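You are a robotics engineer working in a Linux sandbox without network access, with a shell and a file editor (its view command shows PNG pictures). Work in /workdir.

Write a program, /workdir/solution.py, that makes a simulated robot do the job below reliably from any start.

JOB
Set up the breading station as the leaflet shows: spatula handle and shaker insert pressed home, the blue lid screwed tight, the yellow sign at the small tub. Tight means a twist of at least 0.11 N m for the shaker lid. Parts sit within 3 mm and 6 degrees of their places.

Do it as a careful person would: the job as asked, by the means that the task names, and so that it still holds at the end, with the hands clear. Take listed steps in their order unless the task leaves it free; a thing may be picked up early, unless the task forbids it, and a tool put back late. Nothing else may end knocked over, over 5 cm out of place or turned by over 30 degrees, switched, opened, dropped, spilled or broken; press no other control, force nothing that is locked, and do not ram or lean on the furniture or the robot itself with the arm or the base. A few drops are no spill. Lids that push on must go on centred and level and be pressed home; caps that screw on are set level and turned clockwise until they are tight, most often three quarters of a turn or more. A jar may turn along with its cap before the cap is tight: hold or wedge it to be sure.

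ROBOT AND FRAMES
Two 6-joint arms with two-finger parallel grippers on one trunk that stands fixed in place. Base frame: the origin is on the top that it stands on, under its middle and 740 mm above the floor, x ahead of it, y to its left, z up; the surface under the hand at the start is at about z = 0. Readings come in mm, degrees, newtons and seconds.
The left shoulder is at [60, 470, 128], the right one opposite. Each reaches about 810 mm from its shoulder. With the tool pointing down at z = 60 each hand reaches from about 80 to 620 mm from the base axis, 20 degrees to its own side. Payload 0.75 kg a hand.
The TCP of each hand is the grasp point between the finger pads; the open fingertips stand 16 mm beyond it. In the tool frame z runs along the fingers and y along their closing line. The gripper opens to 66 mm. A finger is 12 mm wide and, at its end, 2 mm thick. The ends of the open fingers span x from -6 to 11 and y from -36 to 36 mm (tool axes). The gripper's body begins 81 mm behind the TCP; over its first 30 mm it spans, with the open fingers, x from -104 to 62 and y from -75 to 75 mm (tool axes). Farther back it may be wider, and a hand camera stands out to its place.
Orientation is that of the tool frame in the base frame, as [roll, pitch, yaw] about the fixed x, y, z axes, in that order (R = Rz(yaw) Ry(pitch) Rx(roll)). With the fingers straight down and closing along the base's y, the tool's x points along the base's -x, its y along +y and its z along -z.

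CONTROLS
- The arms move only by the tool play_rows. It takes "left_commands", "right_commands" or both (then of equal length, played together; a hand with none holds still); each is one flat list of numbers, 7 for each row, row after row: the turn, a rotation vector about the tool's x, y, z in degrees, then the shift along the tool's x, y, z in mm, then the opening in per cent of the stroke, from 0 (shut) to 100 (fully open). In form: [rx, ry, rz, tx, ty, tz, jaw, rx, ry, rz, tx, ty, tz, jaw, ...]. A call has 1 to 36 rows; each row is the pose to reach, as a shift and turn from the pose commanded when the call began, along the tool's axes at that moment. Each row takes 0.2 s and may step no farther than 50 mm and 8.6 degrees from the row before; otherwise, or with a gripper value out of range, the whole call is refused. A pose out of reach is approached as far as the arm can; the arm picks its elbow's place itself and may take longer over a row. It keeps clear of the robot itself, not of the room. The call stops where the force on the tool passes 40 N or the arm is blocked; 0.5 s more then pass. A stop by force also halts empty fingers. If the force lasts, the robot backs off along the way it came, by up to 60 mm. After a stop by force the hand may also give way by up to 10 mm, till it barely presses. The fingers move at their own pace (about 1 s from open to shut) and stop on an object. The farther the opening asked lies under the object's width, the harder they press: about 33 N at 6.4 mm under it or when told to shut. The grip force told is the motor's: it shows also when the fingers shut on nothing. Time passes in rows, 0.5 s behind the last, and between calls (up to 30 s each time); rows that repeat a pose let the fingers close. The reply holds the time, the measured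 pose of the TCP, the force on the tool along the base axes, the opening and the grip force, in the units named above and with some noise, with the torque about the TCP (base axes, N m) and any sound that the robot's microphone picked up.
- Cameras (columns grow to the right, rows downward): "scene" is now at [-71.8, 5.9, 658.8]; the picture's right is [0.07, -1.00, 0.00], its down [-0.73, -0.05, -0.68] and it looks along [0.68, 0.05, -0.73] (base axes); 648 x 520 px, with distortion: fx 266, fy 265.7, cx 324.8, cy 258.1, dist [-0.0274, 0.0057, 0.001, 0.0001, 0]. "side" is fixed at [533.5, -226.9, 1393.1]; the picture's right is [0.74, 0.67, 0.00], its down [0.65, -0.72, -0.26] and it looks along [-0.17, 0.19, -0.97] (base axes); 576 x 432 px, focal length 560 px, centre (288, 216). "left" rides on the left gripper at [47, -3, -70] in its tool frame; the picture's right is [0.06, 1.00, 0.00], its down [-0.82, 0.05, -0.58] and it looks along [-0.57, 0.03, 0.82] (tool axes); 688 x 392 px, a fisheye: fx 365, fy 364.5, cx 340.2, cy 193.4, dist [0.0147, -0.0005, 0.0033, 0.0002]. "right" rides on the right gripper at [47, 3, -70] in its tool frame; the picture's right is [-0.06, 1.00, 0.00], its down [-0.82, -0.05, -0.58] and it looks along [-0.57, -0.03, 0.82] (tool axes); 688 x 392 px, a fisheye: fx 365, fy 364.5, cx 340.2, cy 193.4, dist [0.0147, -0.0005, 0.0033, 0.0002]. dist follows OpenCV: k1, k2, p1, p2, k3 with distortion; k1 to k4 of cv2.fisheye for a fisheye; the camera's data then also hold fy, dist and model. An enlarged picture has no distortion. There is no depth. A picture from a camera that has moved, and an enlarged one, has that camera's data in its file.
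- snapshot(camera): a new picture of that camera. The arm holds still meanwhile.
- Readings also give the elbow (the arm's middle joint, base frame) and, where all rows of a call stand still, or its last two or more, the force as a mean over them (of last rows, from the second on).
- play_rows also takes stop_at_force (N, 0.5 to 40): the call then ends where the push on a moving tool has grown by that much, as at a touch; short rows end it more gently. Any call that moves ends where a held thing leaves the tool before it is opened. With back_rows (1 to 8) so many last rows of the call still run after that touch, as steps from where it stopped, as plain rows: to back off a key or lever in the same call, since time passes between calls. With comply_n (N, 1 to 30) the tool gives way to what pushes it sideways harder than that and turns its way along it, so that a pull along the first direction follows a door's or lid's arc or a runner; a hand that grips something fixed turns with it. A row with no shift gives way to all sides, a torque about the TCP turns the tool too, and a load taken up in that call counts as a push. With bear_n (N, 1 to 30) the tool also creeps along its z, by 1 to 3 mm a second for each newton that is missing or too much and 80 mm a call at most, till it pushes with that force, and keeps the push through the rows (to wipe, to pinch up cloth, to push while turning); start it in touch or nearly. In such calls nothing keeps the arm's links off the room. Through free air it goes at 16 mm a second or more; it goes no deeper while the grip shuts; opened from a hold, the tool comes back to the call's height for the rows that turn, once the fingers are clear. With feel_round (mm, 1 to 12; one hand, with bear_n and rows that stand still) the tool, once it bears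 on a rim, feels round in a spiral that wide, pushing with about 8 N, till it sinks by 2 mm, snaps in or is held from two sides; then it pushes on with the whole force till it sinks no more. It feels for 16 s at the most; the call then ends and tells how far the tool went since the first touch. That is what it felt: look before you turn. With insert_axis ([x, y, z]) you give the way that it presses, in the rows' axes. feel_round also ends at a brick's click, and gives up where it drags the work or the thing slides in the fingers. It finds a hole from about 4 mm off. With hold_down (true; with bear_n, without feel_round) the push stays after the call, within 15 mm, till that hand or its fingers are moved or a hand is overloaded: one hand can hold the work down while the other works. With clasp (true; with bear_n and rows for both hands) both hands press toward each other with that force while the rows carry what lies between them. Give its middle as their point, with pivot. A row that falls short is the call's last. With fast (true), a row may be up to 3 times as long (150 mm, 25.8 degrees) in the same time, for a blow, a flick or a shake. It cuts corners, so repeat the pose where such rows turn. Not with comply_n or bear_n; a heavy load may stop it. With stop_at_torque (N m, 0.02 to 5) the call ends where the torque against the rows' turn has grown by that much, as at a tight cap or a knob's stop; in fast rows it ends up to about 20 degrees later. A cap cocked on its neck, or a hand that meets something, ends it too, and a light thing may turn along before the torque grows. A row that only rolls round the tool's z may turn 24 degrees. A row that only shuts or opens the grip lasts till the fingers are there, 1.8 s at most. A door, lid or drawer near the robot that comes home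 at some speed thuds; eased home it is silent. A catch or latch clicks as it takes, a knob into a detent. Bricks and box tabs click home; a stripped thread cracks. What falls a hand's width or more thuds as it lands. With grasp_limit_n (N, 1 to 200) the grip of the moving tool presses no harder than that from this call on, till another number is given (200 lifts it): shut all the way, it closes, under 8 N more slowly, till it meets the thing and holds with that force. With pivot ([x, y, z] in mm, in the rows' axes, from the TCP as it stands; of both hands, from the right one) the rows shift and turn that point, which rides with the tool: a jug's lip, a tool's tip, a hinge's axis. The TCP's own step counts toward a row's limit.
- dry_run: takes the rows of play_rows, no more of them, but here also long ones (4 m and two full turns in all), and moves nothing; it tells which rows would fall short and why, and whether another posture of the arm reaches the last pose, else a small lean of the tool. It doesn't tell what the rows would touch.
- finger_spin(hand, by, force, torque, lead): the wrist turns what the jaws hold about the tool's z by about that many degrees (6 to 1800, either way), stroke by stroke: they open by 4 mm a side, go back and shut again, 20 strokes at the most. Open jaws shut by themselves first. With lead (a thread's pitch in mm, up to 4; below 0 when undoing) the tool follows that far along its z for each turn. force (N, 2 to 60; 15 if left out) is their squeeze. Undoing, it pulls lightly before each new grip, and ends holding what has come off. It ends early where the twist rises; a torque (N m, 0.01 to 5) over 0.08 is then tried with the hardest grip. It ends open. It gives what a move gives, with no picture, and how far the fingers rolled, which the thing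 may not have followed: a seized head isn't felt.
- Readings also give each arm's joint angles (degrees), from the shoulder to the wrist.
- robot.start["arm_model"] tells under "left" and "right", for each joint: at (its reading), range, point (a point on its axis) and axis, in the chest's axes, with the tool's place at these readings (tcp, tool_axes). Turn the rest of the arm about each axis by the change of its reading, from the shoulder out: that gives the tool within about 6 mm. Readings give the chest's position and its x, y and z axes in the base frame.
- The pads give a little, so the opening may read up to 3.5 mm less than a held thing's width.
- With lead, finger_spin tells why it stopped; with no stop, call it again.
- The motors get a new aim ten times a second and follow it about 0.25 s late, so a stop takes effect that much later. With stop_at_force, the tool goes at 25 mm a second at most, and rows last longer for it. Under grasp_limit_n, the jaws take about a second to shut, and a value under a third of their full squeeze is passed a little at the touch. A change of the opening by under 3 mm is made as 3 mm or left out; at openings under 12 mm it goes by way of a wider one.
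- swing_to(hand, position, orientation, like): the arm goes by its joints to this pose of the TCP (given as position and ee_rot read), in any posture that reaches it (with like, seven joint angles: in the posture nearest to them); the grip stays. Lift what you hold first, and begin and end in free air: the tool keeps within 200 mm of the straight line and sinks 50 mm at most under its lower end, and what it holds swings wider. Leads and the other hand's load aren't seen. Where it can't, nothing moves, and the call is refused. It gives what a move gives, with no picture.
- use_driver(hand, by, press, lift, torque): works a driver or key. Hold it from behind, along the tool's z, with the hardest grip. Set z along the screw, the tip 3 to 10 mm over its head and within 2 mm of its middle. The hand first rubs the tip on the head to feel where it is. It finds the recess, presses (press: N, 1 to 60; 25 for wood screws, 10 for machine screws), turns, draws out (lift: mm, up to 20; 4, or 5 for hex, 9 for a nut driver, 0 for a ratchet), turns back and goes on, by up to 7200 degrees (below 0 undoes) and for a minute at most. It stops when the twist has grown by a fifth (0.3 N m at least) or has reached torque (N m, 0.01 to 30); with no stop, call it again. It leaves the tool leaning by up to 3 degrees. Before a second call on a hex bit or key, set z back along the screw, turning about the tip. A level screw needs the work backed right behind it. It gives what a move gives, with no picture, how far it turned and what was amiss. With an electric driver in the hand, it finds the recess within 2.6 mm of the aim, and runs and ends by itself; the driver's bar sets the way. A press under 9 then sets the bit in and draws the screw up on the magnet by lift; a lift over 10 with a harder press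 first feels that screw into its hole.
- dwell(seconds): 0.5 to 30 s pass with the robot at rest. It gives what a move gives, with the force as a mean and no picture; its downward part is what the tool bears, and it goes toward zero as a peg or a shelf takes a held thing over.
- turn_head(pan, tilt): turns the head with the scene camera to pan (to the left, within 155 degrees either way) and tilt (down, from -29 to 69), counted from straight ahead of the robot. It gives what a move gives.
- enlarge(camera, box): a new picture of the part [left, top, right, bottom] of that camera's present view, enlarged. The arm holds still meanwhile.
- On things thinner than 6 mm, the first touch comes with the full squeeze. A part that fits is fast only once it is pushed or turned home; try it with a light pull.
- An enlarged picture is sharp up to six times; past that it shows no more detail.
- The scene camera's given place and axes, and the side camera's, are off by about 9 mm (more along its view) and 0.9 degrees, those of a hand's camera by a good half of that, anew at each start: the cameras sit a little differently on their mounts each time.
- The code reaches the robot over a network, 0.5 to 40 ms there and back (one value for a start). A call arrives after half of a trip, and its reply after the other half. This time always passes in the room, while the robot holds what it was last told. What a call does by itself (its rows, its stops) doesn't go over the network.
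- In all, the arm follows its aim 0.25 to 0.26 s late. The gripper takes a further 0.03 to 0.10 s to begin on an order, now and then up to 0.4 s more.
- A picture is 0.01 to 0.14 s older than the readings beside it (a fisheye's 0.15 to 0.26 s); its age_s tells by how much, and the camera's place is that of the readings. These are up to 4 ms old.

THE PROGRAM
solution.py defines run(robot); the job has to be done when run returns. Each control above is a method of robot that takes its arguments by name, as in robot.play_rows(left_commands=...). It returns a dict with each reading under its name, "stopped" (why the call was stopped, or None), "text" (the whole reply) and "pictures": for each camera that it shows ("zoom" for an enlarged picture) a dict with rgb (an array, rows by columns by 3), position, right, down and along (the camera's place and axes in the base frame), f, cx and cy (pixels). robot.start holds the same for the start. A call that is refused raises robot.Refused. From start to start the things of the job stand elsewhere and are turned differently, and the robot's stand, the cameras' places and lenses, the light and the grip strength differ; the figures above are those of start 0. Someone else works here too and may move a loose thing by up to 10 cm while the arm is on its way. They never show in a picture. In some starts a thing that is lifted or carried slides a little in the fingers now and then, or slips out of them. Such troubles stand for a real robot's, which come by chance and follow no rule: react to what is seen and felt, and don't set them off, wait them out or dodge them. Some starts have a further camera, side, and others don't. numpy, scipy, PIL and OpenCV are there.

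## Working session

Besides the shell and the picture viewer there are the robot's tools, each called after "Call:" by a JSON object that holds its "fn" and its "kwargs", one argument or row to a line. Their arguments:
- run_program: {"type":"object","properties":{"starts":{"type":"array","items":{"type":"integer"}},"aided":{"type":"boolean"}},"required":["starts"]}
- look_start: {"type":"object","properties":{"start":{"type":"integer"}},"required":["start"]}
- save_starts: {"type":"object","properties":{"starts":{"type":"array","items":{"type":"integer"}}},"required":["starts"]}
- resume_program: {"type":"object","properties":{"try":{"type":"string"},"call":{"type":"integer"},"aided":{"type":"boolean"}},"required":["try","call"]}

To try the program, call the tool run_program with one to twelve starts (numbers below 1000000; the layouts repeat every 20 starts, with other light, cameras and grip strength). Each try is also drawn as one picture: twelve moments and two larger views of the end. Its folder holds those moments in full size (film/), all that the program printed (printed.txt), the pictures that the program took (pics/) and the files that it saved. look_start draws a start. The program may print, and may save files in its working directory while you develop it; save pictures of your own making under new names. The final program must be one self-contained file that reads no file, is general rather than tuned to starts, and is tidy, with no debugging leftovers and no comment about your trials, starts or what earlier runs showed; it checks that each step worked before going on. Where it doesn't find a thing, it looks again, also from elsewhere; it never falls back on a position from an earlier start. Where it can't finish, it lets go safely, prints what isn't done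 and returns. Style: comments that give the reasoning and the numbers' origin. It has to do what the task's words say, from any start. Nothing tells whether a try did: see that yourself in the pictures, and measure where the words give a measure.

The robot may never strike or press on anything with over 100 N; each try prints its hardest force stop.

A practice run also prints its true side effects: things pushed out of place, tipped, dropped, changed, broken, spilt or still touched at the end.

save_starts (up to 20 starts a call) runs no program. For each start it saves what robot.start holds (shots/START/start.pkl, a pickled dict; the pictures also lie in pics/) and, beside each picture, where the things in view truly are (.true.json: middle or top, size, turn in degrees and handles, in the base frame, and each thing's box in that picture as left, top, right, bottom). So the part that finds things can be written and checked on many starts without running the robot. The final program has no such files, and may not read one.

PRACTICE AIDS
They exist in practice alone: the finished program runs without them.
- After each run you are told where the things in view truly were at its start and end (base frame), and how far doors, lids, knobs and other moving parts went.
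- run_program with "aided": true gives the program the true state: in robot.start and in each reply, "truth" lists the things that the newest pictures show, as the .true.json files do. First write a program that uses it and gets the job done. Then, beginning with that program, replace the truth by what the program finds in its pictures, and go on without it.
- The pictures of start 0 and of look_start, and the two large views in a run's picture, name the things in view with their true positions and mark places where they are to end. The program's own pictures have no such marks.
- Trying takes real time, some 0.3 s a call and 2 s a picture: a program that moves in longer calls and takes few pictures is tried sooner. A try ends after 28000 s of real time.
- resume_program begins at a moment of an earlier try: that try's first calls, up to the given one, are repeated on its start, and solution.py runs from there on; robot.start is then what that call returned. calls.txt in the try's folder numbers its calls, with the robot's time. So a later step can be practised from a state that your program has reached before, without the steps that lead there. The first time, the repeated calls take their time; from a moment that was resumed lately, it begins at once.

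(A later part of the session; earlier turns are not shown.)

```bash
cd /workdir && cat src/h_plan.py
```

```text
# ---------------------------------------------------------------------------------------------
# Planning: which hand takes a thing how, and by which way an arm gets somewhere.
# ---------------------------------------------------------------------------------------------

class Grasp:
    """The tool in a thing's axes. The fingers close along closing and reach depth past point; lean turns them
    about the closing line, away from straight down."""

    def __init__(self, point, closing, width, depth, lean, cost=0.0):
        closing = unit(closing)
        along = turn(closing * lean) @ unit(closing * closing[2] - Z)
        axes = np.c_[np.cross(closing, along), closing, along]
        self.pad = np.array([3.0, 0, TIP - depth])  # the fingers' ends lie 3 mm toward the camera
        self.pose = pose(point - axes @ self.pad, axes)
        self.width, self.cost, self.kind, self.spin = width, cost + (lean / 70) ** 2, self, 0
        self.opening, self.release = min(width + 22, STROKE), width + 8

    def spun(self, angle):
        out = copy.copy(self)
        out.pose, out.spin = pose(rotation=Z * angle) @ self.pose, angle
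        return out

    def as_held(self, local):
        """The grasp as it has turned out, with the thing at this pose in the tool's axes."""
        out = copy.copy(self)
        out.pose, out.cost, out.kind, out.spin = inverse(local), 0.0, out, 0
        return out


def leans(most, step):
    return np.arange(-most, most + 1, step)


def wall_grasps(side, height):
    outward = [0, 1, -4.5 / (height - 6)]
    return [Grasp([along, side / 2 - 2.7, height - 11], np.multiply(outward, way), 2.7, 10, lean, abs(along) / 15)
            for along in (0, -15, 15) for way in (1, -1) for lean in leans(45, 15)]


def sign_grasps():
    return ([Grasp([0, 0, 30], X, 50, 8, lean, 0.5) for lean in leans(50, 10)]
            + [Grasp([along, 0, 36], Y, 5, depth, lean, (12 - depth) / 5 + abs(along) / 30)
               for along in (0, -16, 16) for depth in (4, 12) for lean in leans(48, 12)])


GRASPS = {
    "spatula head": [Grasp([along, 0, 63], Y, 10.9, 8, lean, abs(along) / 40) for along in (0, -15, 15) for lean in leans(60, 10)]
    + [Grasp([0, 0, 62], X, 47.6, 8, lean, 1.0) for lean in leans(60, 15)],
    "spatula handle": [Grasp([0, 0, height], Y, 6, 10, lean, height / 100) for height in (55, 70, 90, 120, 155) for lean in leans(90, 15)],
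    "shaker": [Grasp([0, 0, 50], Y, 49.5, 12, lean) for lean in leans(60, 10)],
    "insert": [Grasp([0, 0, 7], Y, 39, 3, lean, abs(lean) / 20) for lean in leans(36, 6)],
    "lid": [Grasp([0, 0, 15], Y, 49.2, 8, lean, abs(lean) / 30) for lean in leans(36, 6)],
    "sifter": [Grasp([0, 0, 48], Y, 22.4, 8, lean, abs(lean) / 30) for lean in leans(40, 10)],
    "small tub": wall_grasps(105, 44), "large tub": wall_grasps(130, 50),
    "yellow sign": sign_grasps(), "orange sign": sign_grasps(),
}
GRASPS = {name: [grasp for grasp in grasps if least_gap(apply(grasp.pose, BODY), THINGS[name].blocks) > 6]
          for name, grasps in GRASPS.items()}
# The table and the trunk.
FIXED = np.array([block(2000, 3000, -50, 0, x=500), block(130, 130, 0, 750)])
BACK = pose((0, 0, -45))  # from here the open fingers go in along their length, and to here they draw back


def cheapest(options, surcharge):
    """The option (bound, ...) with the least bound plus surcharge, which is slow to tell and never below 0."""
    best = np.inf, None
    for option in sorted(options, key=lambda option: option[0]):
        if option[0] >= best[0]:
            break
        cost = option[0] + surcharge(option)
        if cost < best[0]:
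            best = cost, option
    return best


def tightness(room):
    return np.inf if room < 1 else 0.3 * max(0.0, 7 - room)


class Planner:
    def __init__(self, cell):
        self.cell, self.belief = cell, cell.belief
        self.tried = []  # (thing, arm, tool's pose) of earlier plans; a step that is tried again is tried another way

    def obstacles(self, but=(), arm=None):
        """Blocks of all that stands about, and of the given arm with its load."""
        loose = [name for name in self.belief.things() if name not in but and not any(
            self.belief.rides_on(name, other.name) for other in self.cell.arms.values() if other is not arm)]
        return np.concatenate([FIXED, self.belief.blocks(loose)] + (list(arm.blocks(arm.joints, arm.opening)) if arm else []))

    def room(self, arm, joints, opening, obstacles, load=None):
        """The least gap to the obstacles; body and links, less well known than the fingers, count as 6 mm thicker.
        As dry runs tell, the robot also keeps its forearms 135 mm from a line 240 mm long across its trunk."""
        fingers, body = arm.blocks(joints, opening)
        if load is not None:
            fingers = np.r_[fingers, apply(arm.tool_at(joints), load)]
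        forearm = np.linspace(*arm.model.chain(joints - arm.linkage.zeros)[1][2:4], 8)
        aloof = np.hypot(forearm[:, 0], np.maximum(np.abs(forearm[:, 1]) - 120, 0)).min() - 138
        return min(least_gap(fingers, obstacles), least_gap(body, obstacles, 46) - 6, aloof)

    def stances(self, name, place, rise, obstacles, holds, picking):
        """All ways to hold a thing at a pose and rise above it, as (strain, arm, grasp, tightness)."""
        out = []
        for (arm, base), angle in itertools.product(holds, range(0, 360, THINGS[name].period or 15)):
            grasp = base.spun(angle)
            tool = place @ grasp.pose
            if tool[2, 2] > 0.2 or not arm.within(tool, 600):
                continue
            postures = [arm.joints_for(t) for t in (tool, tool @ BACK, shifted(tool, Z * rise))]
            strain = max(arm.strain(joints) for joints in postures)
            if strain < np.inf:
                opening = grasp.opening if picking else grasp.release
                tight = functools.cache(functools.partial(self.tightness_of, arm, postures, opening, obstacles))
                again = sum((thing, hand) == (name, arm) and np.abs(difference(tool, other)).max() < 20 for thing, hand, other in self.tried)
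                out.append((strain + grasp.cost / 2 + 1.5 * again, arm, grasp, tight))
        return out

    def tightness_of(self, arm, postures, opening, obstacles):
        return tightness(min(self.room(arm, *state, obstacles) for state in zip(postures, (opening, STROKE, opening))))

    def transfer(self, name, seat, rises, holder):
        """How to bring a thing to its seat from where it stands or is held: (arm, grasp), the second hand's (arm, grasp,
        meeting place) or None, and the angle by which the thing will sit turned in its seat, as its symmetry allows."""
        obstacles = self.obstacles(but=[name])
        holds = list(itertools.product(self.cell.arms.values(), GRASPS[name]))
        if holder:
            held = holder.grasp.as_held(self.belief.frames[name].local)
            picks, holds = [(0.0, holder, held, lambda: 0.0)], [(holder, held)] + [hold for hold in holds if hold[0] is not holder]
        else:
            picks = self.stances(name, self.belief.pose(name), rises[0], obstacles, holds, True)
        places = self.stances(name, seat, rises[1], obstacles, holds, False)
        turned = 0.0 if THINGS[name].period == 0 else np.inf if name in SIGNS else 4.0
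        direct = [(a[0] + b[0] + (turned if a[2].spin != b[2].spin else 0), a, b)
                  for a in picks for b in places if a[1] is b[1] and a[2].kind is b[2].kind]
        cost, option = cheapest(direct, lambda option: option[1][3]() + option[2][3]())
        chosen, meeting = option, None
        note(f"   plan {name}: {len(picks)} picks {len(places)} places, direct {cost:.1f}")  #DBG
        extra = 3.0  # a second grasp is a second chance of a mishap
        if cost > extra + 1:
            picks, places = ([s for s in sorted(stances, key=lambda s: s[0])[:150] if s[3]() < np.inf] for stances in (picks, places))
            pairs = [(extra + a[0] + b[0] + a[3]() + b[3](), a, b) for a in picks for b in places if a[1] is not b[1]]
            meetings = {}

            def surcharge(option):
                price, meetings[option[1][2], option[2][2]] = self.meeting(name, *option[1][1:3], *option[2][1:3], obstacles)
                return price

            other, option = cheapest([pair for pair in pairs if pair[0] < cost], surcharge)
            note(f"   plan {name}: handover {other:.1f} after {len(meetings)}")  #DBG
            if other < cost:
                chosen, meeting = option, meetings[option[1][2], option[2][2]]
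        if chosen is None:
            raise Trouble(f"no hand can bring the {name} to its place")
        first, second = (stance[1:3] for stance in chosen[1:])
        self.tried += [(name, arm, place @ grasp.pose) for (arm, grasp), place in ((first, self.belief.pose(name)), (second, seat))]
        return (first, None, second[1].spin - first[1].spin) if meeting is None else (first, (*second, meeting), 0)

    def reach_for(self, name, grasps):
        """The arm and the grasp, of those given, that get at a thing most easily where it is."""
        holds = list(itertools.product(self.cell.arms.values(), grasps))
        stances = self.stances(name, self.belief.pose(name), 30, self.obstacles(but=[name]), holds, False)
        option = cheapest(stances, lambda stance: stance[3]())[1]
        if option is None:
            raise Trouble(f"no hand gets at the {name}")
        return option[1:3]

    def stroke(self, place, grasps, but):
        """The arm that can best turn a round thing clockwise, and its grasps along that stroke, 10 degrees apart.
        A long stroke is better, up to what one call holds, and so is one with the fingers upright."""
        obstacles, best = self.obstacles(but), (0.0, None, None)
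        for arm, base in itertools.product(self.cell.arms.values(), grasps):
            ring = [base.spun(-angle) for angle in range(0, 360, 10)]
            postures = [arm.joints_for(place @ grasp.pose) for grasp in ring]
            free = [arm.within(place @ grasp.pose, 600) and arm.strain(joints) < 1.5 and self.room(arm, joints, STROKE, obstacles) > 8
                    for grasp, joints in zip(ring, postures)]
            for first in range(36):
                run = list(itertools.takewhile(lambda k: free[k] and np.abs(postures[k] - postures[k - 1]).max() < 30,
                                               np.arange(first, first + 13) % 36))
                merit = run and (len(run) - 1) / (1 + base.cost / 2 + max(arm.strain(postures[k]) for k in run) / 5)
                if run and merit > best[0]:
                    best = merit, arm, [ring[k] for k in run]
        if best[1] is None:
            raise Trouble("no hand can turn the lid")
        return best[1:]

    def meeting(self, name, giver, held, taker, grasp, obstacles):
        """Cost and pose of the thing for handing it from one grasp to another, low over the table's middle."""
        def hand(which, back=False):
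            return apply(which.pose @ BACK if back else which.pose, np.r_[finger_blocks(round(STROKE if back else which.opening)), BODY])

        apart = least_gap(hand(held), hand(grasp))
        if apart >= 4:
            apart = min(apart, least_gap(hand(held, True), hand(grasp)), least_gap(hand(held), hand(grasp, True)))
        if apart < 4:
            return np.inf, None
        options = []
        for x, y, z, yaw in itertools.product((310, 370), (-70, 0, 70), (70, 120), range(0, 360, 30)):
            place = flat_pose(x, y, z, yaw)
            tools = [(giver, place @ held.pose), (taker, place @ grasp.pose)]
            if all(arm.within(tool, 570) for arm, tool in tools):
                postures = [arm.joints_for(tool) for arm, tool in tools]
                options.append((giver.strain(postures[0]) + taker.strain(postures[1]) + (z - 70) / 200, place, postures))

        def surcharge(option):
            _, place, (mine, yours) = option
            load = apply(inverse(held.pose), THINGS[name].blocks)
            room = min(self.room(giver, mine, held.opening, obstacles, load), self.room(taker, yours, grasp.opening, obstacles),
                       least_gap(giver.blocks(mine, held.opening)[1], taker.blocks(yours, grasp.opening)[1]))
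            return 0.0 if room > 18 else np.inf

        cost, option = cheapest(options, surcharge)
        return cost + tightness(apart - 3), option and option[1]

    def route(self, arm, goal):
        """Joint stations by which an arm gets to the goal's joint angles with 15 mm of room, or failing that with 8.
        Near its ends the way needs no more room than they have."""
        start, obstacles = arm.joints, self.obstacles(arm=self.cell.other(arm))
        opening = arm.opening if arm.load else STROKE
        load = arm.load and apply(self.belief.frames[arm.load].local, THINGS[arm.load].blocks)
        ends = [(arm.tool_at(joints), self.room(arm, joints, opening, obstacles, load)) for joints in (start, goal)]

        def clear(stations, margin, grace):
            path = arm.spaced(stations, 20.0, 5.0)
            for k in sorted(range(len(path)), key=lambda k: -((k + 1) & -(k + 1))):  # coarse to fine
                tool = arm.tool_at(path[k])
                need = min(room - 1 + 0.2 * max(np.linalg.norm(tool[:3, 3] - end[:3, 3]) - grace, 0) for end, room in ends)
                if self.room(arm, path[k], opening, obstacles, load) < min(margin, need):
                    return False
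            return True

        # A way may leave each end upward or backward along the fingers, and may pass a point off the straight line.
        exits = [[[]] + [[arm.joints_for(tool)] for way in (30, 70, 140) for tool in (shifted(end, Z * way), end @ pose(Z * -way))]
                 for end, _ in ends]
        exits = [[way for way in ways if all(arm.strain(joints) < np.inf for joints in way)] for ways in exits]
        ways, random = [a + b for a, b in itertools.product(*exits)], np.random.default_rng(0)
        for _ in range(300):
            spread = random.uniform(0.2, 1) * np.array([25, 20, 20, 15, 15, 15])
            middle = start + (goal - start) * random.uniform(0.2, 0.8) + [0, -12, 0, 0, 0, 0] + random.normal(size=6) * spread
            if arm.strain(middle) < np.inf:
                first, last = (options[random.integers(len(options))] for options in exits)
                ways.append(first + [middle] + last)
        ways = sorted(([start] + way + [goal] for way in ways),
                      key=lambda way: np.linalg.norm(np.diff(way, axis=0) * [8, 8, 6, 3, 3, 2], axis=1).sum())
        for (margin, grace), stations in itertools.product(((15, 10), (8, 70)), ways):
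            if clear(stations, margin, grace):
                note(f"      route {arm.name} via {len(stations) - 2} margin {margin}; ends {ends[0][1]:.0f} {ends[1][1]:.0f}")  #DBG
                return stations[1:]
        raise Trouble(f"no free way for the {arm.name} hand")

    def aimed(self, arm, target, yaw, dip, distance):
        """The tool's pose that points its camera, which looks 35 degrees aside from the fingers, at a target."""
        tool = tool_down((0, 0, 0), yaw, 55 - dip)
        camera = tool @ self.belief.frames[arm.camera].local
        return shifted(tool, target - camera[:3, 2] * distance - camera[:3, 3])

    def outlook(self, arm, points):
        """Joint angles from which an arm's camera sees some points, from low down and across the head's line of sight."""
        target, head = points.mean(0), self.belief.pose("scene camera")
        obstacles = self.obstacles(arm=self.cell.other(arm))
        faces, options = self.cell.screens(arm.name, arm), []
        for yaw, dip, distance in itertools.product(range(0, 360, 20), (15, 30, 45), (240, 320, 400)):
            tool = self.aimed(arm, target, yaw, dip, distance)
            camera, joints = tool @ self.belief.frames[arm.camera].local, arm.joints_for(tool)
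            parallel = (camera[:3, 2] @ unit(target - head[:3, 3])) ** 2
            cost = arm.strain(joints) / 3 + 2 * parallel + dip / 60 + distance / 500 + np.abs(joints - arm.joints).max() / 200
            options.append((cost, joints, camera))

        def surcharge(option):
            _, joints, camera = option
            if self.room(arm, joints, STROKE, obstacles) < 35:
                return np.inf
            own = faces_of(np.concatenate(arm.blocks(joints, STROKE)))
            return sum(4 * hidden(apply(inverse(eye), points), apply(inverse(eye), screens)).mean()
                       for eye, screens in ((camera, faces), (head, own)))

        option = cheapest(options, surcharge)[1]
        return option and option[1]

    def overview(self, spot):
        """An empty hand, and joint angles from which its camera looks steeply down on a spot of the table; or two Nones."""
        options = []
        for arm, yaw, dip in itertools.product(self.cell.arms.values(), range(0, 360, 20), (45, 60, 75)):
            joints = arm.joints_for(self.aimed(arm, spot, yaw, dip, 360))
            options.append((np.inf if arm.load else arm.strain(joints) + (75 - dip) / 20, arm, joints))
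        obstacles = self.obstacles()
        option = cheapest(options, lambda option: 0.0 if self.room(option[1], option[2], STROKE, obstacles) > 35 else np.inf)[1]
        return option[1:] if option else (None, None)
```

```bash
cd /workdir && cat src/i_scout.py
```

```text
# ---------------------------------------------------------------------------------------------
# Moving about, and getting to know the place.
# ---------------------------------------------------------------------------------------------

CARGO = {"utensil tray": ["sifter", "shaker", "lid", "insert", "spatula head", "spatula handle"],
         "tub tray": ["large tub", "small tub", "yellow sign", "orange sign"]}
TOPPLES = (*IN_STANDS, "shaker")  # these may be found lying on a side
HEAD_POSES = [(5, 58), (20, 50), (-12, 50)]  # pan and tilt; the first has the whole work in the picture's middle


class Mover:
    def __init__(self, robot):
        self.cell = Cell(robot)
        self.belief, self.planner, self.arms = self.cell.belief, Planner(self.cell), self.cell.arms

    def travel(self, arm, joints):
        """Takes an arm somewhere, with open fingers unless they hold something. If it is stopped it tries once more."""
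        for _ in range(2):
            stations = self.planner.route(arm, joints)
            arm.jaw = arm.jaw if arm.load else STROKE
            stopped = arm.follow(stations, 30.0 if arm.load else 45.0)
            if not stopped:
                return
        raise Trouble(f"the {arm.name} arm was stopped on its way: {stopped}")

    @staticmethod
    def slide(arm, goal, step=15.0):
        stopped = arm.follow(arm.line(goal), step) and arm.follow(arm.line(goal), step)
        if stopped:
            raise Trouble(f"the {arm.name} hand was stopped: {stopped}")

    @staticmethod
    def resting(arm):
        """Beside its shoulder an arm hides nothing and is in nobody's way."""
        side = np.sign(arm.model.shoulder[1])
        return arm.joints_for(tool_down(arm.model.shoulder + [110, 130 * side, 150], 40 * side))

    def rest(self, arm):
        if np.abs(arm.joints - self.resting(arm)).max() > 10:
            self.travel(arm, self.resting(arm))

    @staticmethod
    def fingers(arm):
        return apply(arm.tool, block(40, arm.opening + 50, -45, TIP + 10))


class Scout(Mover):
    def clear_view(self):
        """Nothing is known yet, so the hands draw in and up, well over the tallest part (174 mm), before they swing aside."""
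        for arm in self.arms.values():
            out = (arm.tool[:3, 3] - arm.model.shoulder) * [1, 1, 0]
            high = arm.model.shoulder * [1, 1, 0] + unit(out) * min(np.linalg.norm(out), 400) + 280 * Z
            arm.jaw = STROKE
            for joints in (arm.joints_for(pose(high, arm.tool[:3, :3])), self.resting(arm)):
                if arm.follow([joints], 45.0):
                    arm.follow([joints], 45.0)

    def turn_head(self, pan, tilt):
        self.cell.call("turn_head", pan=pan, tilt=tilt)
        return self.cell.picture("scene")

    def find_furniture(self):
        """Finds board, leaflet and trays with what is on them; what is missing is sought again with the head turned."""
        known = self.belief.frames
        for head in HEAD_POSES:
            self.turn_head(*head)
            for name in ("board", "leaflet"):
                if name not in known:
                    self.locate(name, WORK_MIDDLE, 450)
            for _ in STANDS:
                self.find_tray([name for name in STANDS if name not in known])
            if all(name in known for name in FURNITURE):
                if head != HEAD_POSES[0]:
                    self.turn_head(*HEAD_POSES[0])
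                return
        raise Trouble("not to be seen: " + ", ".join(name for name in FURNITURE if name not in known))

    def locate(self, name, middle, radius):
        """Seeks board or leaflet in the whole picture, and takes its pose from an enlarged one. True if it is found."""
        cell = self.cell
        best = cell.seek(cell.picture("scene"), name, middle, radius)
        if best:
            picture = cell.picture("scene", apply(best[1], THINGS[name].corners * 1.15))
            best = max((cell.try_at(picture, name, best[1], slack, slack / 2.7) for slack in (4, 9)), key=lambda fit: fit[0])
            if best[0] > GOOD_MATCH:
                cell.enter(picture, name, best[1])
                return True
        return False

    def find_tray(self, trays):
        cell = self.cell
        rough = trays and cell.seek(cell.picture("scene"), trays[0], WORK_MIDDLE, 650)
        if not rough:
            return
        picture = cell.picture("scene", apply(rough[1], block(260, 350, 0, 60)))
        # From afar the trays look alike, and so do their ends; the stands and what stands in them tell.
        options = []
        for tray, flip in itertools.product(trays, (0, 180)):
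            quality, place = cell.try_at(picture, tray, rough[1] @ pose(rotation=Z * flip), 5, 2)
            filled = np.mean([self.stand_for(picture, name, tray, place)[0] for name in CARGO[tray] if name in IN_STANDS])
            note(f"      {tray} {flip}: {quality:.2f} {filled:.2f}")  #DBG
            options.append((quality + filled / 2, tray, place))
        _, tray, place = max(options, key=lambda option: option[0])
        cell.enter(picture, tray, place)
        for name in CARGO[tray]:
            if name in IN_STANDS:
                stand = self.stand_for(picture, name, tray, self.belief.pose(tray))[1]
                self.belief.put(name, Frame(tray, stand), scatter_of(1.2, 1.2, 0.6, 1.5, 1.5, 2))
                if cell.observe(picture, name) is not False:
                    continue
                self.belief.forget(name)
            found = cell.seek(picture, name, self.belief.pose(tray)[:3, 3], 190, tries=3)
            if found:
                cell.enter(picture, name, self.facing(name, found[1], self.belief.pose(tray)))

    def stand_for(self, picture, name, tray, place):
        """Of a tray's stands that fit a thing, the one that shows its colour best: (how well, the thing's pose on the tray)."""
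        fitting = [pose((x, y, TRAY_FLOOR)) for x, y, width, _, _, wall in STANDS[tray]
                   if abs(width - 2 * wall - 2 * THINGS[name].high[0]) < 5]
        return max(((self.cell.colour_at(picture, name, place @ stand), stand) for stand in fitting), key=lambda option: option[0])

    @staticmethod
    def facing(name, place, like):
        """Of the poses that look the same, the one that is turned most like another."""
        off = yaw_of(inverse(like) @ place)
        return place @ pose(rotation=Z * (wrap(off, THINGS[name].period or 1e-6) - off))

    def calibrate(self, arm):
        """Three views of known things in different postures tell the arm's errors to a few millimetres."""
        side, board = np.sign(arm.model.shoulder[1]), self.belief.pose("board")[:3, 3]
        tray = min(STANDS, key=lambda name: np.linalg.norm(self.belief.pose(name)[:3, 3] - arm.model.shoulder))
        for target, yaw, dip, distance, marks in ((board, -70, 42, 460, ["board"]), (board, -105, 35, 470, ["board"]),
                                                  (self.belief.pose(tray)[:3, 3], -25, 65, 360, [tray, *CARGO[tray][:2]])):
            self.travel(arm, arm.joints_for(self.planner.aimed(arm, target, yaw * side, dip, distance)))
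            self.cell.look(arm.name, [arm.name, *marks])
            self.cell.look("scene", [arm.name], self.fingers(arm))
            note_state(self)  #DBG

    def track(self, support):
        """Board and trays are light and slide when a part rubs on them. Returns the picture that shows one, or None.
        One that has slid along an edge still fits by half, so the match has to be a good one."""
        for slack in (8, 35):
            self.belief.loosen(support, scatter_of(slack, slack, 0, 0, 0, slack / 3.5))
            before = self.belief.pose(support)  #DBG
            picture = self.cell.picture("scene", self.cell.corners(support, 2 * slack))
            if self.cell.observe(picture, support, 0.6 if slack < 20 else 0.5):
                note(f"   tracked {support} {difference(before, self.belief.pose(support))[[0, 1, 5]].round(1)}")  #DBG
                return picture
        return None

    def survey(self):
        """Someone else may have moved something: looks over the trays, and finds again what is not in its place."""
        for tray in STANDS:
            names = [name for name in CARGO[tray] if name in self.belief.frames and self.belief.frames[name].parent == tray]
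            picture = self.track(tray) if names else None
            for name in names if picture else ():
                self.belief.loosen(name, scatter_of(1, 1, 0, 0, 0, 1))
                if self.cell.observe(picture, name) is False:
                    self.cell.doubtful.add(name)
        for name in itertools.chain(*CARGO.values()):
            if name in self.cell.doubtful or name not in self.belief.frames:
                self.find(name)

    def find(self, name):
        """Seeks a thing with the head's camera and then with a hand's, near its last place first. True if it is found."""
        cell, belief = self.cell, self.belief
        last = belief.pose(name if name in belief.frames else next(tray for tray in CARGO if name in CARGO[tray]))
        note(f"   FIND {name}")  #DBG
        for arm in self.arms.values():
            self.rest(arm)
        for support in SUPPORTS:
            self.track(support)
        if name in belief.frames:
            belief.loosen(name, scatter_of(3, 3, 0.5, 1, 1, 3))
            if cell.observe(cell.picture("scene", cell.corners(name, 40)), name, 0.55):
                cell.doubtful.discard(name)
                return True
        # Circles of 170 mm on this grid cover all that the arms reach.
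        spots = [last[:3, 3] * [1, 1, 0]] + [np.array([x, y, 0.0]) for x in (220, 450) for y in range(-460, 461, 230)]
        spots.sort(key=lambda spot: np.linalg.norm(spot - last[:3, 3]))
        rests = [np.eye(4)] + [pose(rotation=X * 90)] * (name in TOPPLES)
        cell.doubtful.add(name)
        for by_hand, spot in [(False, spots[0]), (True, spots[0])] + list(itertools.product((False, True), spots[1:])):
            if by_hand:
                arm, joints = self.planner.overview(spot)
                if arm is None:
                    continue
                self.rest(cell.other(arm))
                self.travel(arm, joints)
                picture = cell.picture(arm.name)
            else:
                for arm in self.arms.values():
                    self.rest(arm)
                picture = cell.picture("scene", spot + block(340, 340, 0, 40))
            found = cell.seek(picture, name, spot, 170, rests, tries=6)
            # Far from its last place a chance match is likelier than the thing.
            if found and found[0] > (0.5 if spot is spots[0] else 0.6):
                cell.enter(picture, name, self.facing(name, found[1], last))
                cell.doubtful.discard(name)
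                return True
        return False
```

```bash
cd /workdir && cat src/j_job.py
```

```text
# ---------------------------------------------------------------------------------------------
# The job, in the leaflet's order.
# ---------------------------------------------------------------------------------------------

class Seat:
    """Where a part belongs: on which base, where its foot lies there, how deep it goes in, by how much it may be off
    as it enters (the gap round it and the chamfers that lead it in), and how high it rests before it is made fast."""

    def __init__(self, base, foot, depth, play, loose=0.0):
        self.base, self.local, self.depth, self.play, self.loose = base, pose(foot), depth, play, loose


def on_board(name, play):
    x, y, _, _, top, _ = HOLDERS[name]
    return Seat("board", (x, y, BOARD_TOP), top - BOARD_TOP, play)


SEATS = {
    "spatula head": on_board("spatula head", 2.6),
    "spatula handle": Seat("spatula head", (0, 0, 55), 20, 1.8, loose=4.0),
    "shaker": on_board("shaker", 2.8),
    "insert": Seat("shaker", (0, 0, 82.6), 8, 2.0, loose=1.5),
    "lid": Seat("shaker", (0, 0, 72.4), 21, 2.2, loose=6.0),
    "small tub": on_board("small tub", 4.0),
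    "large tub": on_board("large tub", 4.0),
    "sifter": Seat("large tub", (0, 0, 4.2), 46, 4.0),
    "yellow sign": on_board("yellow sign", 2.6),
    "orange sign": on_board("orange sign", 2.6),
}
PRESSES = {"spatula handle": (11, 15, 19), "insert": (18, 24, 30)}  # N, tried in turn till the fit snaps
LID_TURNS = [Grasp([0, 0, 15], Y, 49.2, 8, lean, abs(lean) / 30) for lean in leans(48, 6)]
LEAD = 4.0  # mm that the lid sinks in a turn
# N m at which a stroke stops, and the slow one that checks it: well over the 0.11 asked, and under the 0.33 at which the pads slip.
TWISTS = (0.16, 0.2)


class Job(Scout):
    def __init__(self, robot):
        super().__init__(robot)
        self.seated, self.fast = {}, set()  # each seated part's turn in its seat; the parts that are pressed or screwed home

    # ----- Taking a thing

    def landmarks(self, name):
        """The two standing things nearest to a thing."""
        others = [other for other in self.belief.things() if other not in (name, "leaflet", *self.cell.doubtful)
                  and not any(self.belief.rides_on(other, hand) for hand in self.arms)]
        return sorted(others, key=lambda other: least_gap(self.belief.blocks([name]), self.belief.blocks([other]), 300))[:2]

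    def sight(self, arm, name):
        """Looks at a thing from just in front of it, and once more and wider if the two cameras do not agree."""
        for slack in (1.5, 8):
            self.belief.loosen(name, scatter_of(slack, slack, 0.2, 0.3, 0.3, slack))
            far = self.cell.look("scene", [name, arm.name], np.r_[self.cell.corners(name, 5 + 2 * slack), self.fingers(arm)])[name]
            near = self.cell.look(arm.name, [name, *self.landmarks(name)])[name]
            note_state(self, name, arm)  #DBG
            if (far or near) and (False not in (far, near) or slack > 5):
                return
        if not self.holder(name):
            self.cell.doubtful.add(name)
        raise Trouble(f"the {name} is not where it was")

    def close_on(self, arm, name, grasp, goal):
        arm.settle_at(goal, (1.4, 2.0), grasp.pad)
        arm.grip(0)
        note(f"   gripped {name}: {arm.opening}")  #DBG
        # The opening reads up to 3.5 mm less than the width.
        if not max(grasp.width - 5, grasp.width / 3) < arm.opening < grasp.width + 2.5:
            raise Trouble(f"the fingers did not get the {name}")

    def reach_in(self, arm, name, grasp, place):
        """Comes near a thing, looks at it and shuts the fingers on it. place() tells its pose as it is then known."""
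        self.travel(arm, arm.joints_for(place() @ grasp.pose @ BACK))
        self.sight(arm, name)
        if grasp.opening < STROKE:
            arm.grip(grasp.opening)
        goal = place() @ grasp.pose
        try:
            stopped = arm.follow([arm.joints_for(goal @ pose(Z * -short)) for short in (36, 18, 0)], 15.0, touching=True)
            if stopped or np.linalg.norm(difference(arm.tool, goal)[:3]) > 8:
                arm.ease()
                raise Trouble(f"the {arm.name} hand met something on its way to the {name}")
            arm.resync()
            self.close_on(arm, name, grasp, goal)
        except Trouble:
            self.let_go(arm, grasp.opening)
            raise

    def take(self, arm, name, grasp):
        """Takes a thing from where it stands, or from the other hand."""
        self.reach_in(arm, name, grasp, lambda: self.belief.pose(name))
        # The pads centre it between them and square it to their faces; along them it stays where it was.
        self.belief.hang(name, arm.name)
        lever = carried(self.belief.frames[name].local[:3, 3] - grasp.pad)
        self.belief.loosen(name, lever @ scatter_of(1, 3, 1, 4, 2, 4) @ lever.T)
        self.belief.assume(name, arm.name, inverse(grasp.pose), lever @ scatter_of(9, 0.7, 9, 1.5, 15, 1.5) @ lever.T)
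        arm.grasp, arm.held_at = grasp, arm.opening

    def holder(self, name):
        return next((arm for arm in self.arms.values() if arm.load == name), None)

    def let_go(self, arm, opening):
        arm.grip(opening)
        self.slide(arm, arm.tool @ BACK)

    def rise_for(self, name):
        """How far a thing has to be lifted to be clear of all round it."""
        obstacles, blocks = self.planner.obstacles(but=[name]), self.belief.blocks([name])
        return next((rise for rise in range(20, 90, 5) if least_gap(blocks + Z * rise, obstacles) > 15), 90)

    def pick(self, arm, name, grasp, rise):
        """Takes and lifts a thing. One that binds in its stand would take the tray along; it is then set back."""
        support = self.belief.frames[name].parent
        self.take(arm, name, grasp)
        start = arm.tool
        stopped = arm.follow(arm.line(shifted(start, Z * rise)), 12.0, touching=True)
        short = rise - (arm.tool[2, 3] - start[2, 3])
        note(f"   lifted {name}, short by {short:.1f}")  #DBG
        if stopped or short > 12 or (name in IN_STANDS and support in SUPPORTS and not self.track(support)):
            arm.follow(arm.line(start), 12.0, touching=True)
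            arm.ease()
            self.belief.hang(name, support)
            self.cell.doubtful.add(name)
            self.let_go(arm, grasp.opening)
            raise Trouble(f"the {name} did not come free")
        arm.resync()

    def may_have_slid(self, arm, amount=1.0):
        """A held thing can slide along the pads and turn about their closing line; a tub that is held by a wall also droops."""
        lever = carried(self.belief.frames[arm.load].local[:3, 3] - arm.grasp.pad)
        droop = 2.0 if THINGS[arm.load].shape.milky else 0.7
        self.belief.loosen(arm.load, amount ** 2 * lever @ scatter_of(2, 0.3, 2, droop, 3, droop) @ lever.T)

    def hand_over(self, giver, taker, grasp, meeting):
        name = giver.load
        self.travel(giver, giver.joints_for(meeting @ inverse(self.belief.frames[name].local)))
        self.may_have_slid(giver, 2.0)
        self.cell.look("scene", [name, giver.name], np.r_[self.cell.corners(name, 15), self.fingers(giver)])
        self.cell.look(giver.name, [name])
        self.take(taker, name, grasp)
        self.let_go(giver, giver.grasp.opening)

    # ----- Setting a thing in its seat

    def seat_pose(self, name, spin=0.0):
        return self.belief.pose(SEATS[name].base) @ SEATS[name].local @ pose(rotation=Z * spin)

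    def mouth(self, name):
        """Points round the opening that a part goes into, and round the part's foot just above it."""
        seat, size = SEATS[name], THINGS[name].high[:2] * 2
        return apply(self.seat_pose(name), block(*(size + 3), seat.depth + 1, seat.depth + 14))

    def inspect(self, name, cameras, arm):
        """Looks at a part and its seat. True if the part shows in most of the pictures that can tell, and its base in one."""
        mouth, base = self.mouth(name), SEATS[name].base
        around = np.r_[self.cell.corners(name, 8), mouth + 25 * unit(mouth - mouth.mean(0))]
        marks, sights = [base, name] if base == "board" else [base, "board", name], []
        for camera in cameras:
            sights.append(self.cell.look(camera, marks, None if camera == arm.name else around))
        note_state(self, name, arm)  #DBG
        part, under = ([sight[mark] for sight in sights] for mark in (name, base))
        return part.count(True) >= max(1, part.count(False)) and (True in under or False not in under)

    def inspect_held(self, arm, cameras, slid):
        name = arm.load
        self.may_have_slid(arm, slid)
        if not self.inspect(name, cameras, arm):
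            self.track("board")
            self.may_have_slid(arm, 4.0)
            if not self.inspect(name, cameras, arm):
                raise Trouble(f"the {name} and its place are not both to be seen")

    def miss(self, name, spin):
        """By how much a part is off its seat: across, in height and in turn."""
        off = difference(self.seat_pose(name, spin), self.belief.pose(name))
        note(f"   off {name}: {off.round(1)}")  #DBG
        return np.linalg.norm(off[:2]), off[2], np.linalg.norm(off[3:] if THINGS[name].period else off[3:5])

    def height(self, name):
        return self.belief.pose(name)[2, 3] - self.seat_pose(name)[2, 3]

    def tool_for(self, arm, spin, height):
        return shifted(self.seat_pose(arm.load, spin), Z * height) @ inverse(self.belief.frames[arm.load].local)

    def watchers(self, arm, name):
        """The cameras for a fit. For a close one the other hand comes to look on from the side."""
        other = self.cell.other(arm)
        outlook = self.planner.outlook(other, self.mouth(name)) if SEATS[name].play < 3.5 else None
        if outlook is None:
            return ["scene", arm.name]
        self.travel(other, outlook)
        self.cell.look(other.name, ["board"])
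        return ["scene", arm.name, other.name]

    def line_up(self, arm, spin):
        """Brings the held part to just above its seat, checked by sight. Returns the cameras that see it there."""
        name = arm.load
        seat = SEATS[name]
        self.travel(arm, arm.joints_for(self.tool_for(arm, spin, seat.depth + 22)))
        cameras = self.watchers(arm, name)
        self.inspect_held(arm, cameras, 1.5)
        for attempt in range(4):
            goal = self.tool_for(arm, spin, seat.depth + 4)
            if arm.strain(arm.joints_for(goal)) == np.inf:
                raise Trouble(f"the {name} has slid too far in the fingers")
            if attempt == 0 or self.miss(name, spin)[2] > 1.5:
                self.slide(arm, goal, 8.0)
            arm.settle_at(goal, (seat.play / 3, 2.5), self.belief.frames[name].local[:3, 3])
            self.inspect_held(arm, cameras, 0.4)
            across, _, askew = self.miss(name, spin)
            if across < seat.play / 2 and askew < 2.5:
                break
        return cameras

    def lower(self, arm, spin):
        """Lowers the held part in short steps. Where it lags 4 mm behind them it has met something, and the hand feels
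        round for the way on. Returns whether it has gone in."""
        name = arm.load
        seat, aim, feels = SEATS[name], self.height(name), 0
        while self.height(name) > seat.loose + 0.8 and aim > seat.loose - 3:
            aim = max(aim - (5 if aim > seat.depth - 8 else 8), seat.loose - 3)
            stopped = arm.follow(arm.line(self.tool_for(arm, spin, aim)), 6.0, touching=True)
            self.miss(name, spin)  #DBG
            if stopped or self.height(name) > max(aim + 4, seat.loose + max(2.5, seat.depth / 8)):
                if feels == 2:
                    break
                arm.bear(6 if name in PRESSES else 12, feel_round=2.5)
                arm.ease()
                self.miss(name, spin)  #DBG
                aim, feels = self.height(name), feels + 1
        return self.height(name) < min(seat.depth - 3, seat.loose + seat.depth / 3)

    def press(self, arm, name, forces):
        """Presses harder and harder till the fit snaps home."""
        for force in forces:
            if "snap" in self.cell.sounds:
                break
            arm.bear(force, 8)
        if "snap" in self.cell.sounds:
            self.fast.add(name)

    def set_down(self, arm, spin):
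        name = arm.load
        seat, cameras = SEATS[name], self.line_up(arm, spin)
        checkpoint(self, f"lined up {name}", spin=spin, cameras=cameras)  #DBG
        self.cell.sounds = ""
        if not self.lower(arm, spin):
            self.slide(arm, shifted(arm.tool, Z * (seat.depth + 15 - self.height(name))), 8.0)
            raise Trouble(f"the {name} did not go in")
        if name in PRESSES:
            self.press(arm, name, PRESSES[name])
        arm.ease()
        self.miss(name, spin)  #DBG
        # Once let go it rights itself and drops what is left of the way.
        drop = max(self.height(name), 0)
        self.belief.put(name, Frame(seat.base, shifted(seat.local @ pose(rotation=Z * spin), Z * drop / 2)),
                        scatter_of(1.5, 1.5, 1.5 + drop / 2, 1.5, 1.5, 2))
        self.let_go(arm, arm.grasp.release)
        self.check_seat(name, spin, cameras, arm)

    def check_seat(self, name, spin, cameras, arm):
        """The job allows 3 mm and 6 degrees. A part that is all the way down is held closer than that across by its seat."""
        seat = SEATS[name]
        self.track("board")
        if seat.base != "board":
            self.belief.loosen(seat.base, scatter_of(0.5, 0.5, 0, 0.4, 0.4, 0.7))
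        if not self.inspect(name, cameras, arm):
            self.cell.doubtful.add(name)
            raise Trouble(f"the {name} is not seen in its place")
        across, height, askew = self.miss(name, spin)
        if across > 5 or askew > 5 or height > 2.5 + (0 if name in self.fast else seat.loose):
            raise Trouble(f"the {name} does not sit right")
        self.seated[name] = spin
        note(f"   SEATED {name} fast {name in self.fast}")  #DBG

    def bring(self, name):
        holder = self.holder(name)
        rise = 0 if holder else self.rise_for(name)
        (arm, grasp), second, spin = self.planner.transfer(name, self.seat_pose(name), (rise, SEATS[name].depth + 22), holder)
        self.rest(self.cell.other(arm))
        if not holder:
            self.pick(arm, name, grasp, rise)
        if second:
            self.hand_over(arm, *second)
            arm = second[0]
        self.set_down(arm, spin)

    # ----- Making things fast

    def push_home(self, name):
        """Where the grip was too weak to press a part home, the shut fingertips push on its top."""
        top = THINGS[name].high[2]
        arm, grasp = self.planner.reach_for(name, [Grasp([0, 0, top], Y, 0, 0, lean) for lean in leans(48, 6)])
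        self.rest(self.cell.other(arm))
        self.travel(arm, arm.joints_for(shifted(self.belief.pose(name) @ grasp.pose, Z * 30)))
        arm.grip(0)
        self.sight(arm, name)
        goal = shifted(self.belief.pose(name) @ grasp.pose, Z * 7)
        self.slide(arm, goal, 8.0)
        arm.settle_at(goal, (0.9, 2.5), grasp.pad)
        self.cell.sounds = ""
        self.press(arm, name, (*PRESSES[name][1:], 30))
        arm.ease()
        self.slide(arm, shifted(arm.tool, Z * 35))
        self.track("board")
        if name not in self.fast:
            raise Trouble(f"the {name} did not snap home")

    def screw(self):
        """The shaker stands too far off for upright fingers, so the hand swings round the lid's axis, stroke by stroke.
        The square holder keeps the shaker from turning along. The lid is tight when two strokes in a row end on the twist."""
        def axis():
            return pose(self.belief.pose("lid")[:3, 3])

        arm, stroke = self.planner.stroke(axis(), LID_TURNS, ["lid", "insert", "shaker"])
        self.rest(self.cell.other(arm))
        self.reach_in(arm, "lid", stroke[0], axis)
        turned, stiff = 0.0, False
        while True:
            start, middle = arm.tool, axis()
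            stations = [arm.joints_for(shifted(middle, -Z * (0.5 + LEAD * k / 36)) @ grasp.pose) for k, grasp in enumerate(stroke)]
            stopped = arm.follow(stations[1:], 6.0 if stiff else 11.0, touching=True, stop_at_torque=TWISTS[stiff])
            went = -difference(start, arm.tool)[5]
            if not stopped:
                arm.ease()
            tight, stiff, turned = stiff and "torque" in str(stopped) and went < 30, "torque" in str(stopped), turned + went
            arm.grip(STROKE)
            self.belief.frames["lid"].local[2, 3] -= np.clip(LEAD * went / 360, 0, max(self.height("lid"), 0))
            self.belief.loosen("lid", scatter_of(0, 0, 0.7, 0, 0, 0))
            seen = self.watch_lid(arm)
            note(f"   screw went {went:.0f} {stopped} height {self.height('lid'):.1f} seen {seen}")  #DBG
            # It takes a turn and a half; after two and a half it is only spinning.
            if tight or not seen or turned > 900 or (stopped and not stiff):
                break
            back = stroke[min(int(went / 10), len(stroke) - 1)::-1] if went > 0 else stroke[:1]
            try:
                if arm.follow([arm.joints_for(axis() @ grasp.pose) for grasp in back], 14.0):
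                    raise Trouble(f"the {arm.name} hand met something beside the lid")
                self.close_on(arm, "lid", stroke[0], axis() @ stroke[0].pose)
            except Trouble:
                self.let_go(arm, STROKE)
                raise
        self.let_go(arm, STROKE)
        if not tight or self.height("lid") > SEATS["lid"].loose / 2:
            raise Trouble("the lid is not screwed down tight")
        self.fast.add("lid")

    def watch_lid(self, arm):
        self.track("board")
        self.belief.loosen("shaker", scatter_of(0.4, 0.4, 0, 0.3, 0.3, 0.7))
        return self.inspect("lid", ["scene", arm.name], arm)

    # ----- The whole

    def is_done(self, name):
        return name in self.seated and (name in self.fast or not SEATS[name].loose)

    def do(self, name):
        if name not in self.seated:
            if not self.holder(name):
                self.survey()
            if name in self.cell.doubtful or name not in self.belief.frames:
                raise Trouble(f"the {name} is not to be found")
            self.track("board")
            self.bring(name)
        checkpoint(self, f"seated {name}")  #DBG
        if not self.is_done(name):
            self.screw() if name == "lid" else self.push_home(name)

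    def run(self):
        self.clear_view()
        self.find_furniture()
        for arm in self.arms.values():
            self.calibrate(arm)
            self.rest(arm)
        for name in SEATS:
            checkpoint(self, f"before {name}")  #DBG
            for attempt in range(3):
                if self.is_done(name) or not (SEATS[name].base == "board" or SEATS[name].base in self.seated):
                    break
                try:
                    self.do(name)
                except Trouble as trouble:
                    note(f"TROUBLE {trouble}")  #DBG
                    checkpoint(self, f"trouble {name} {attempt}")  #DBG
                    print(trouble)
            if self.holder(name):
                return
        for arm in self.arms.values():
            self.rest(arm)


def run(robot):
    Job(robot).run()
```

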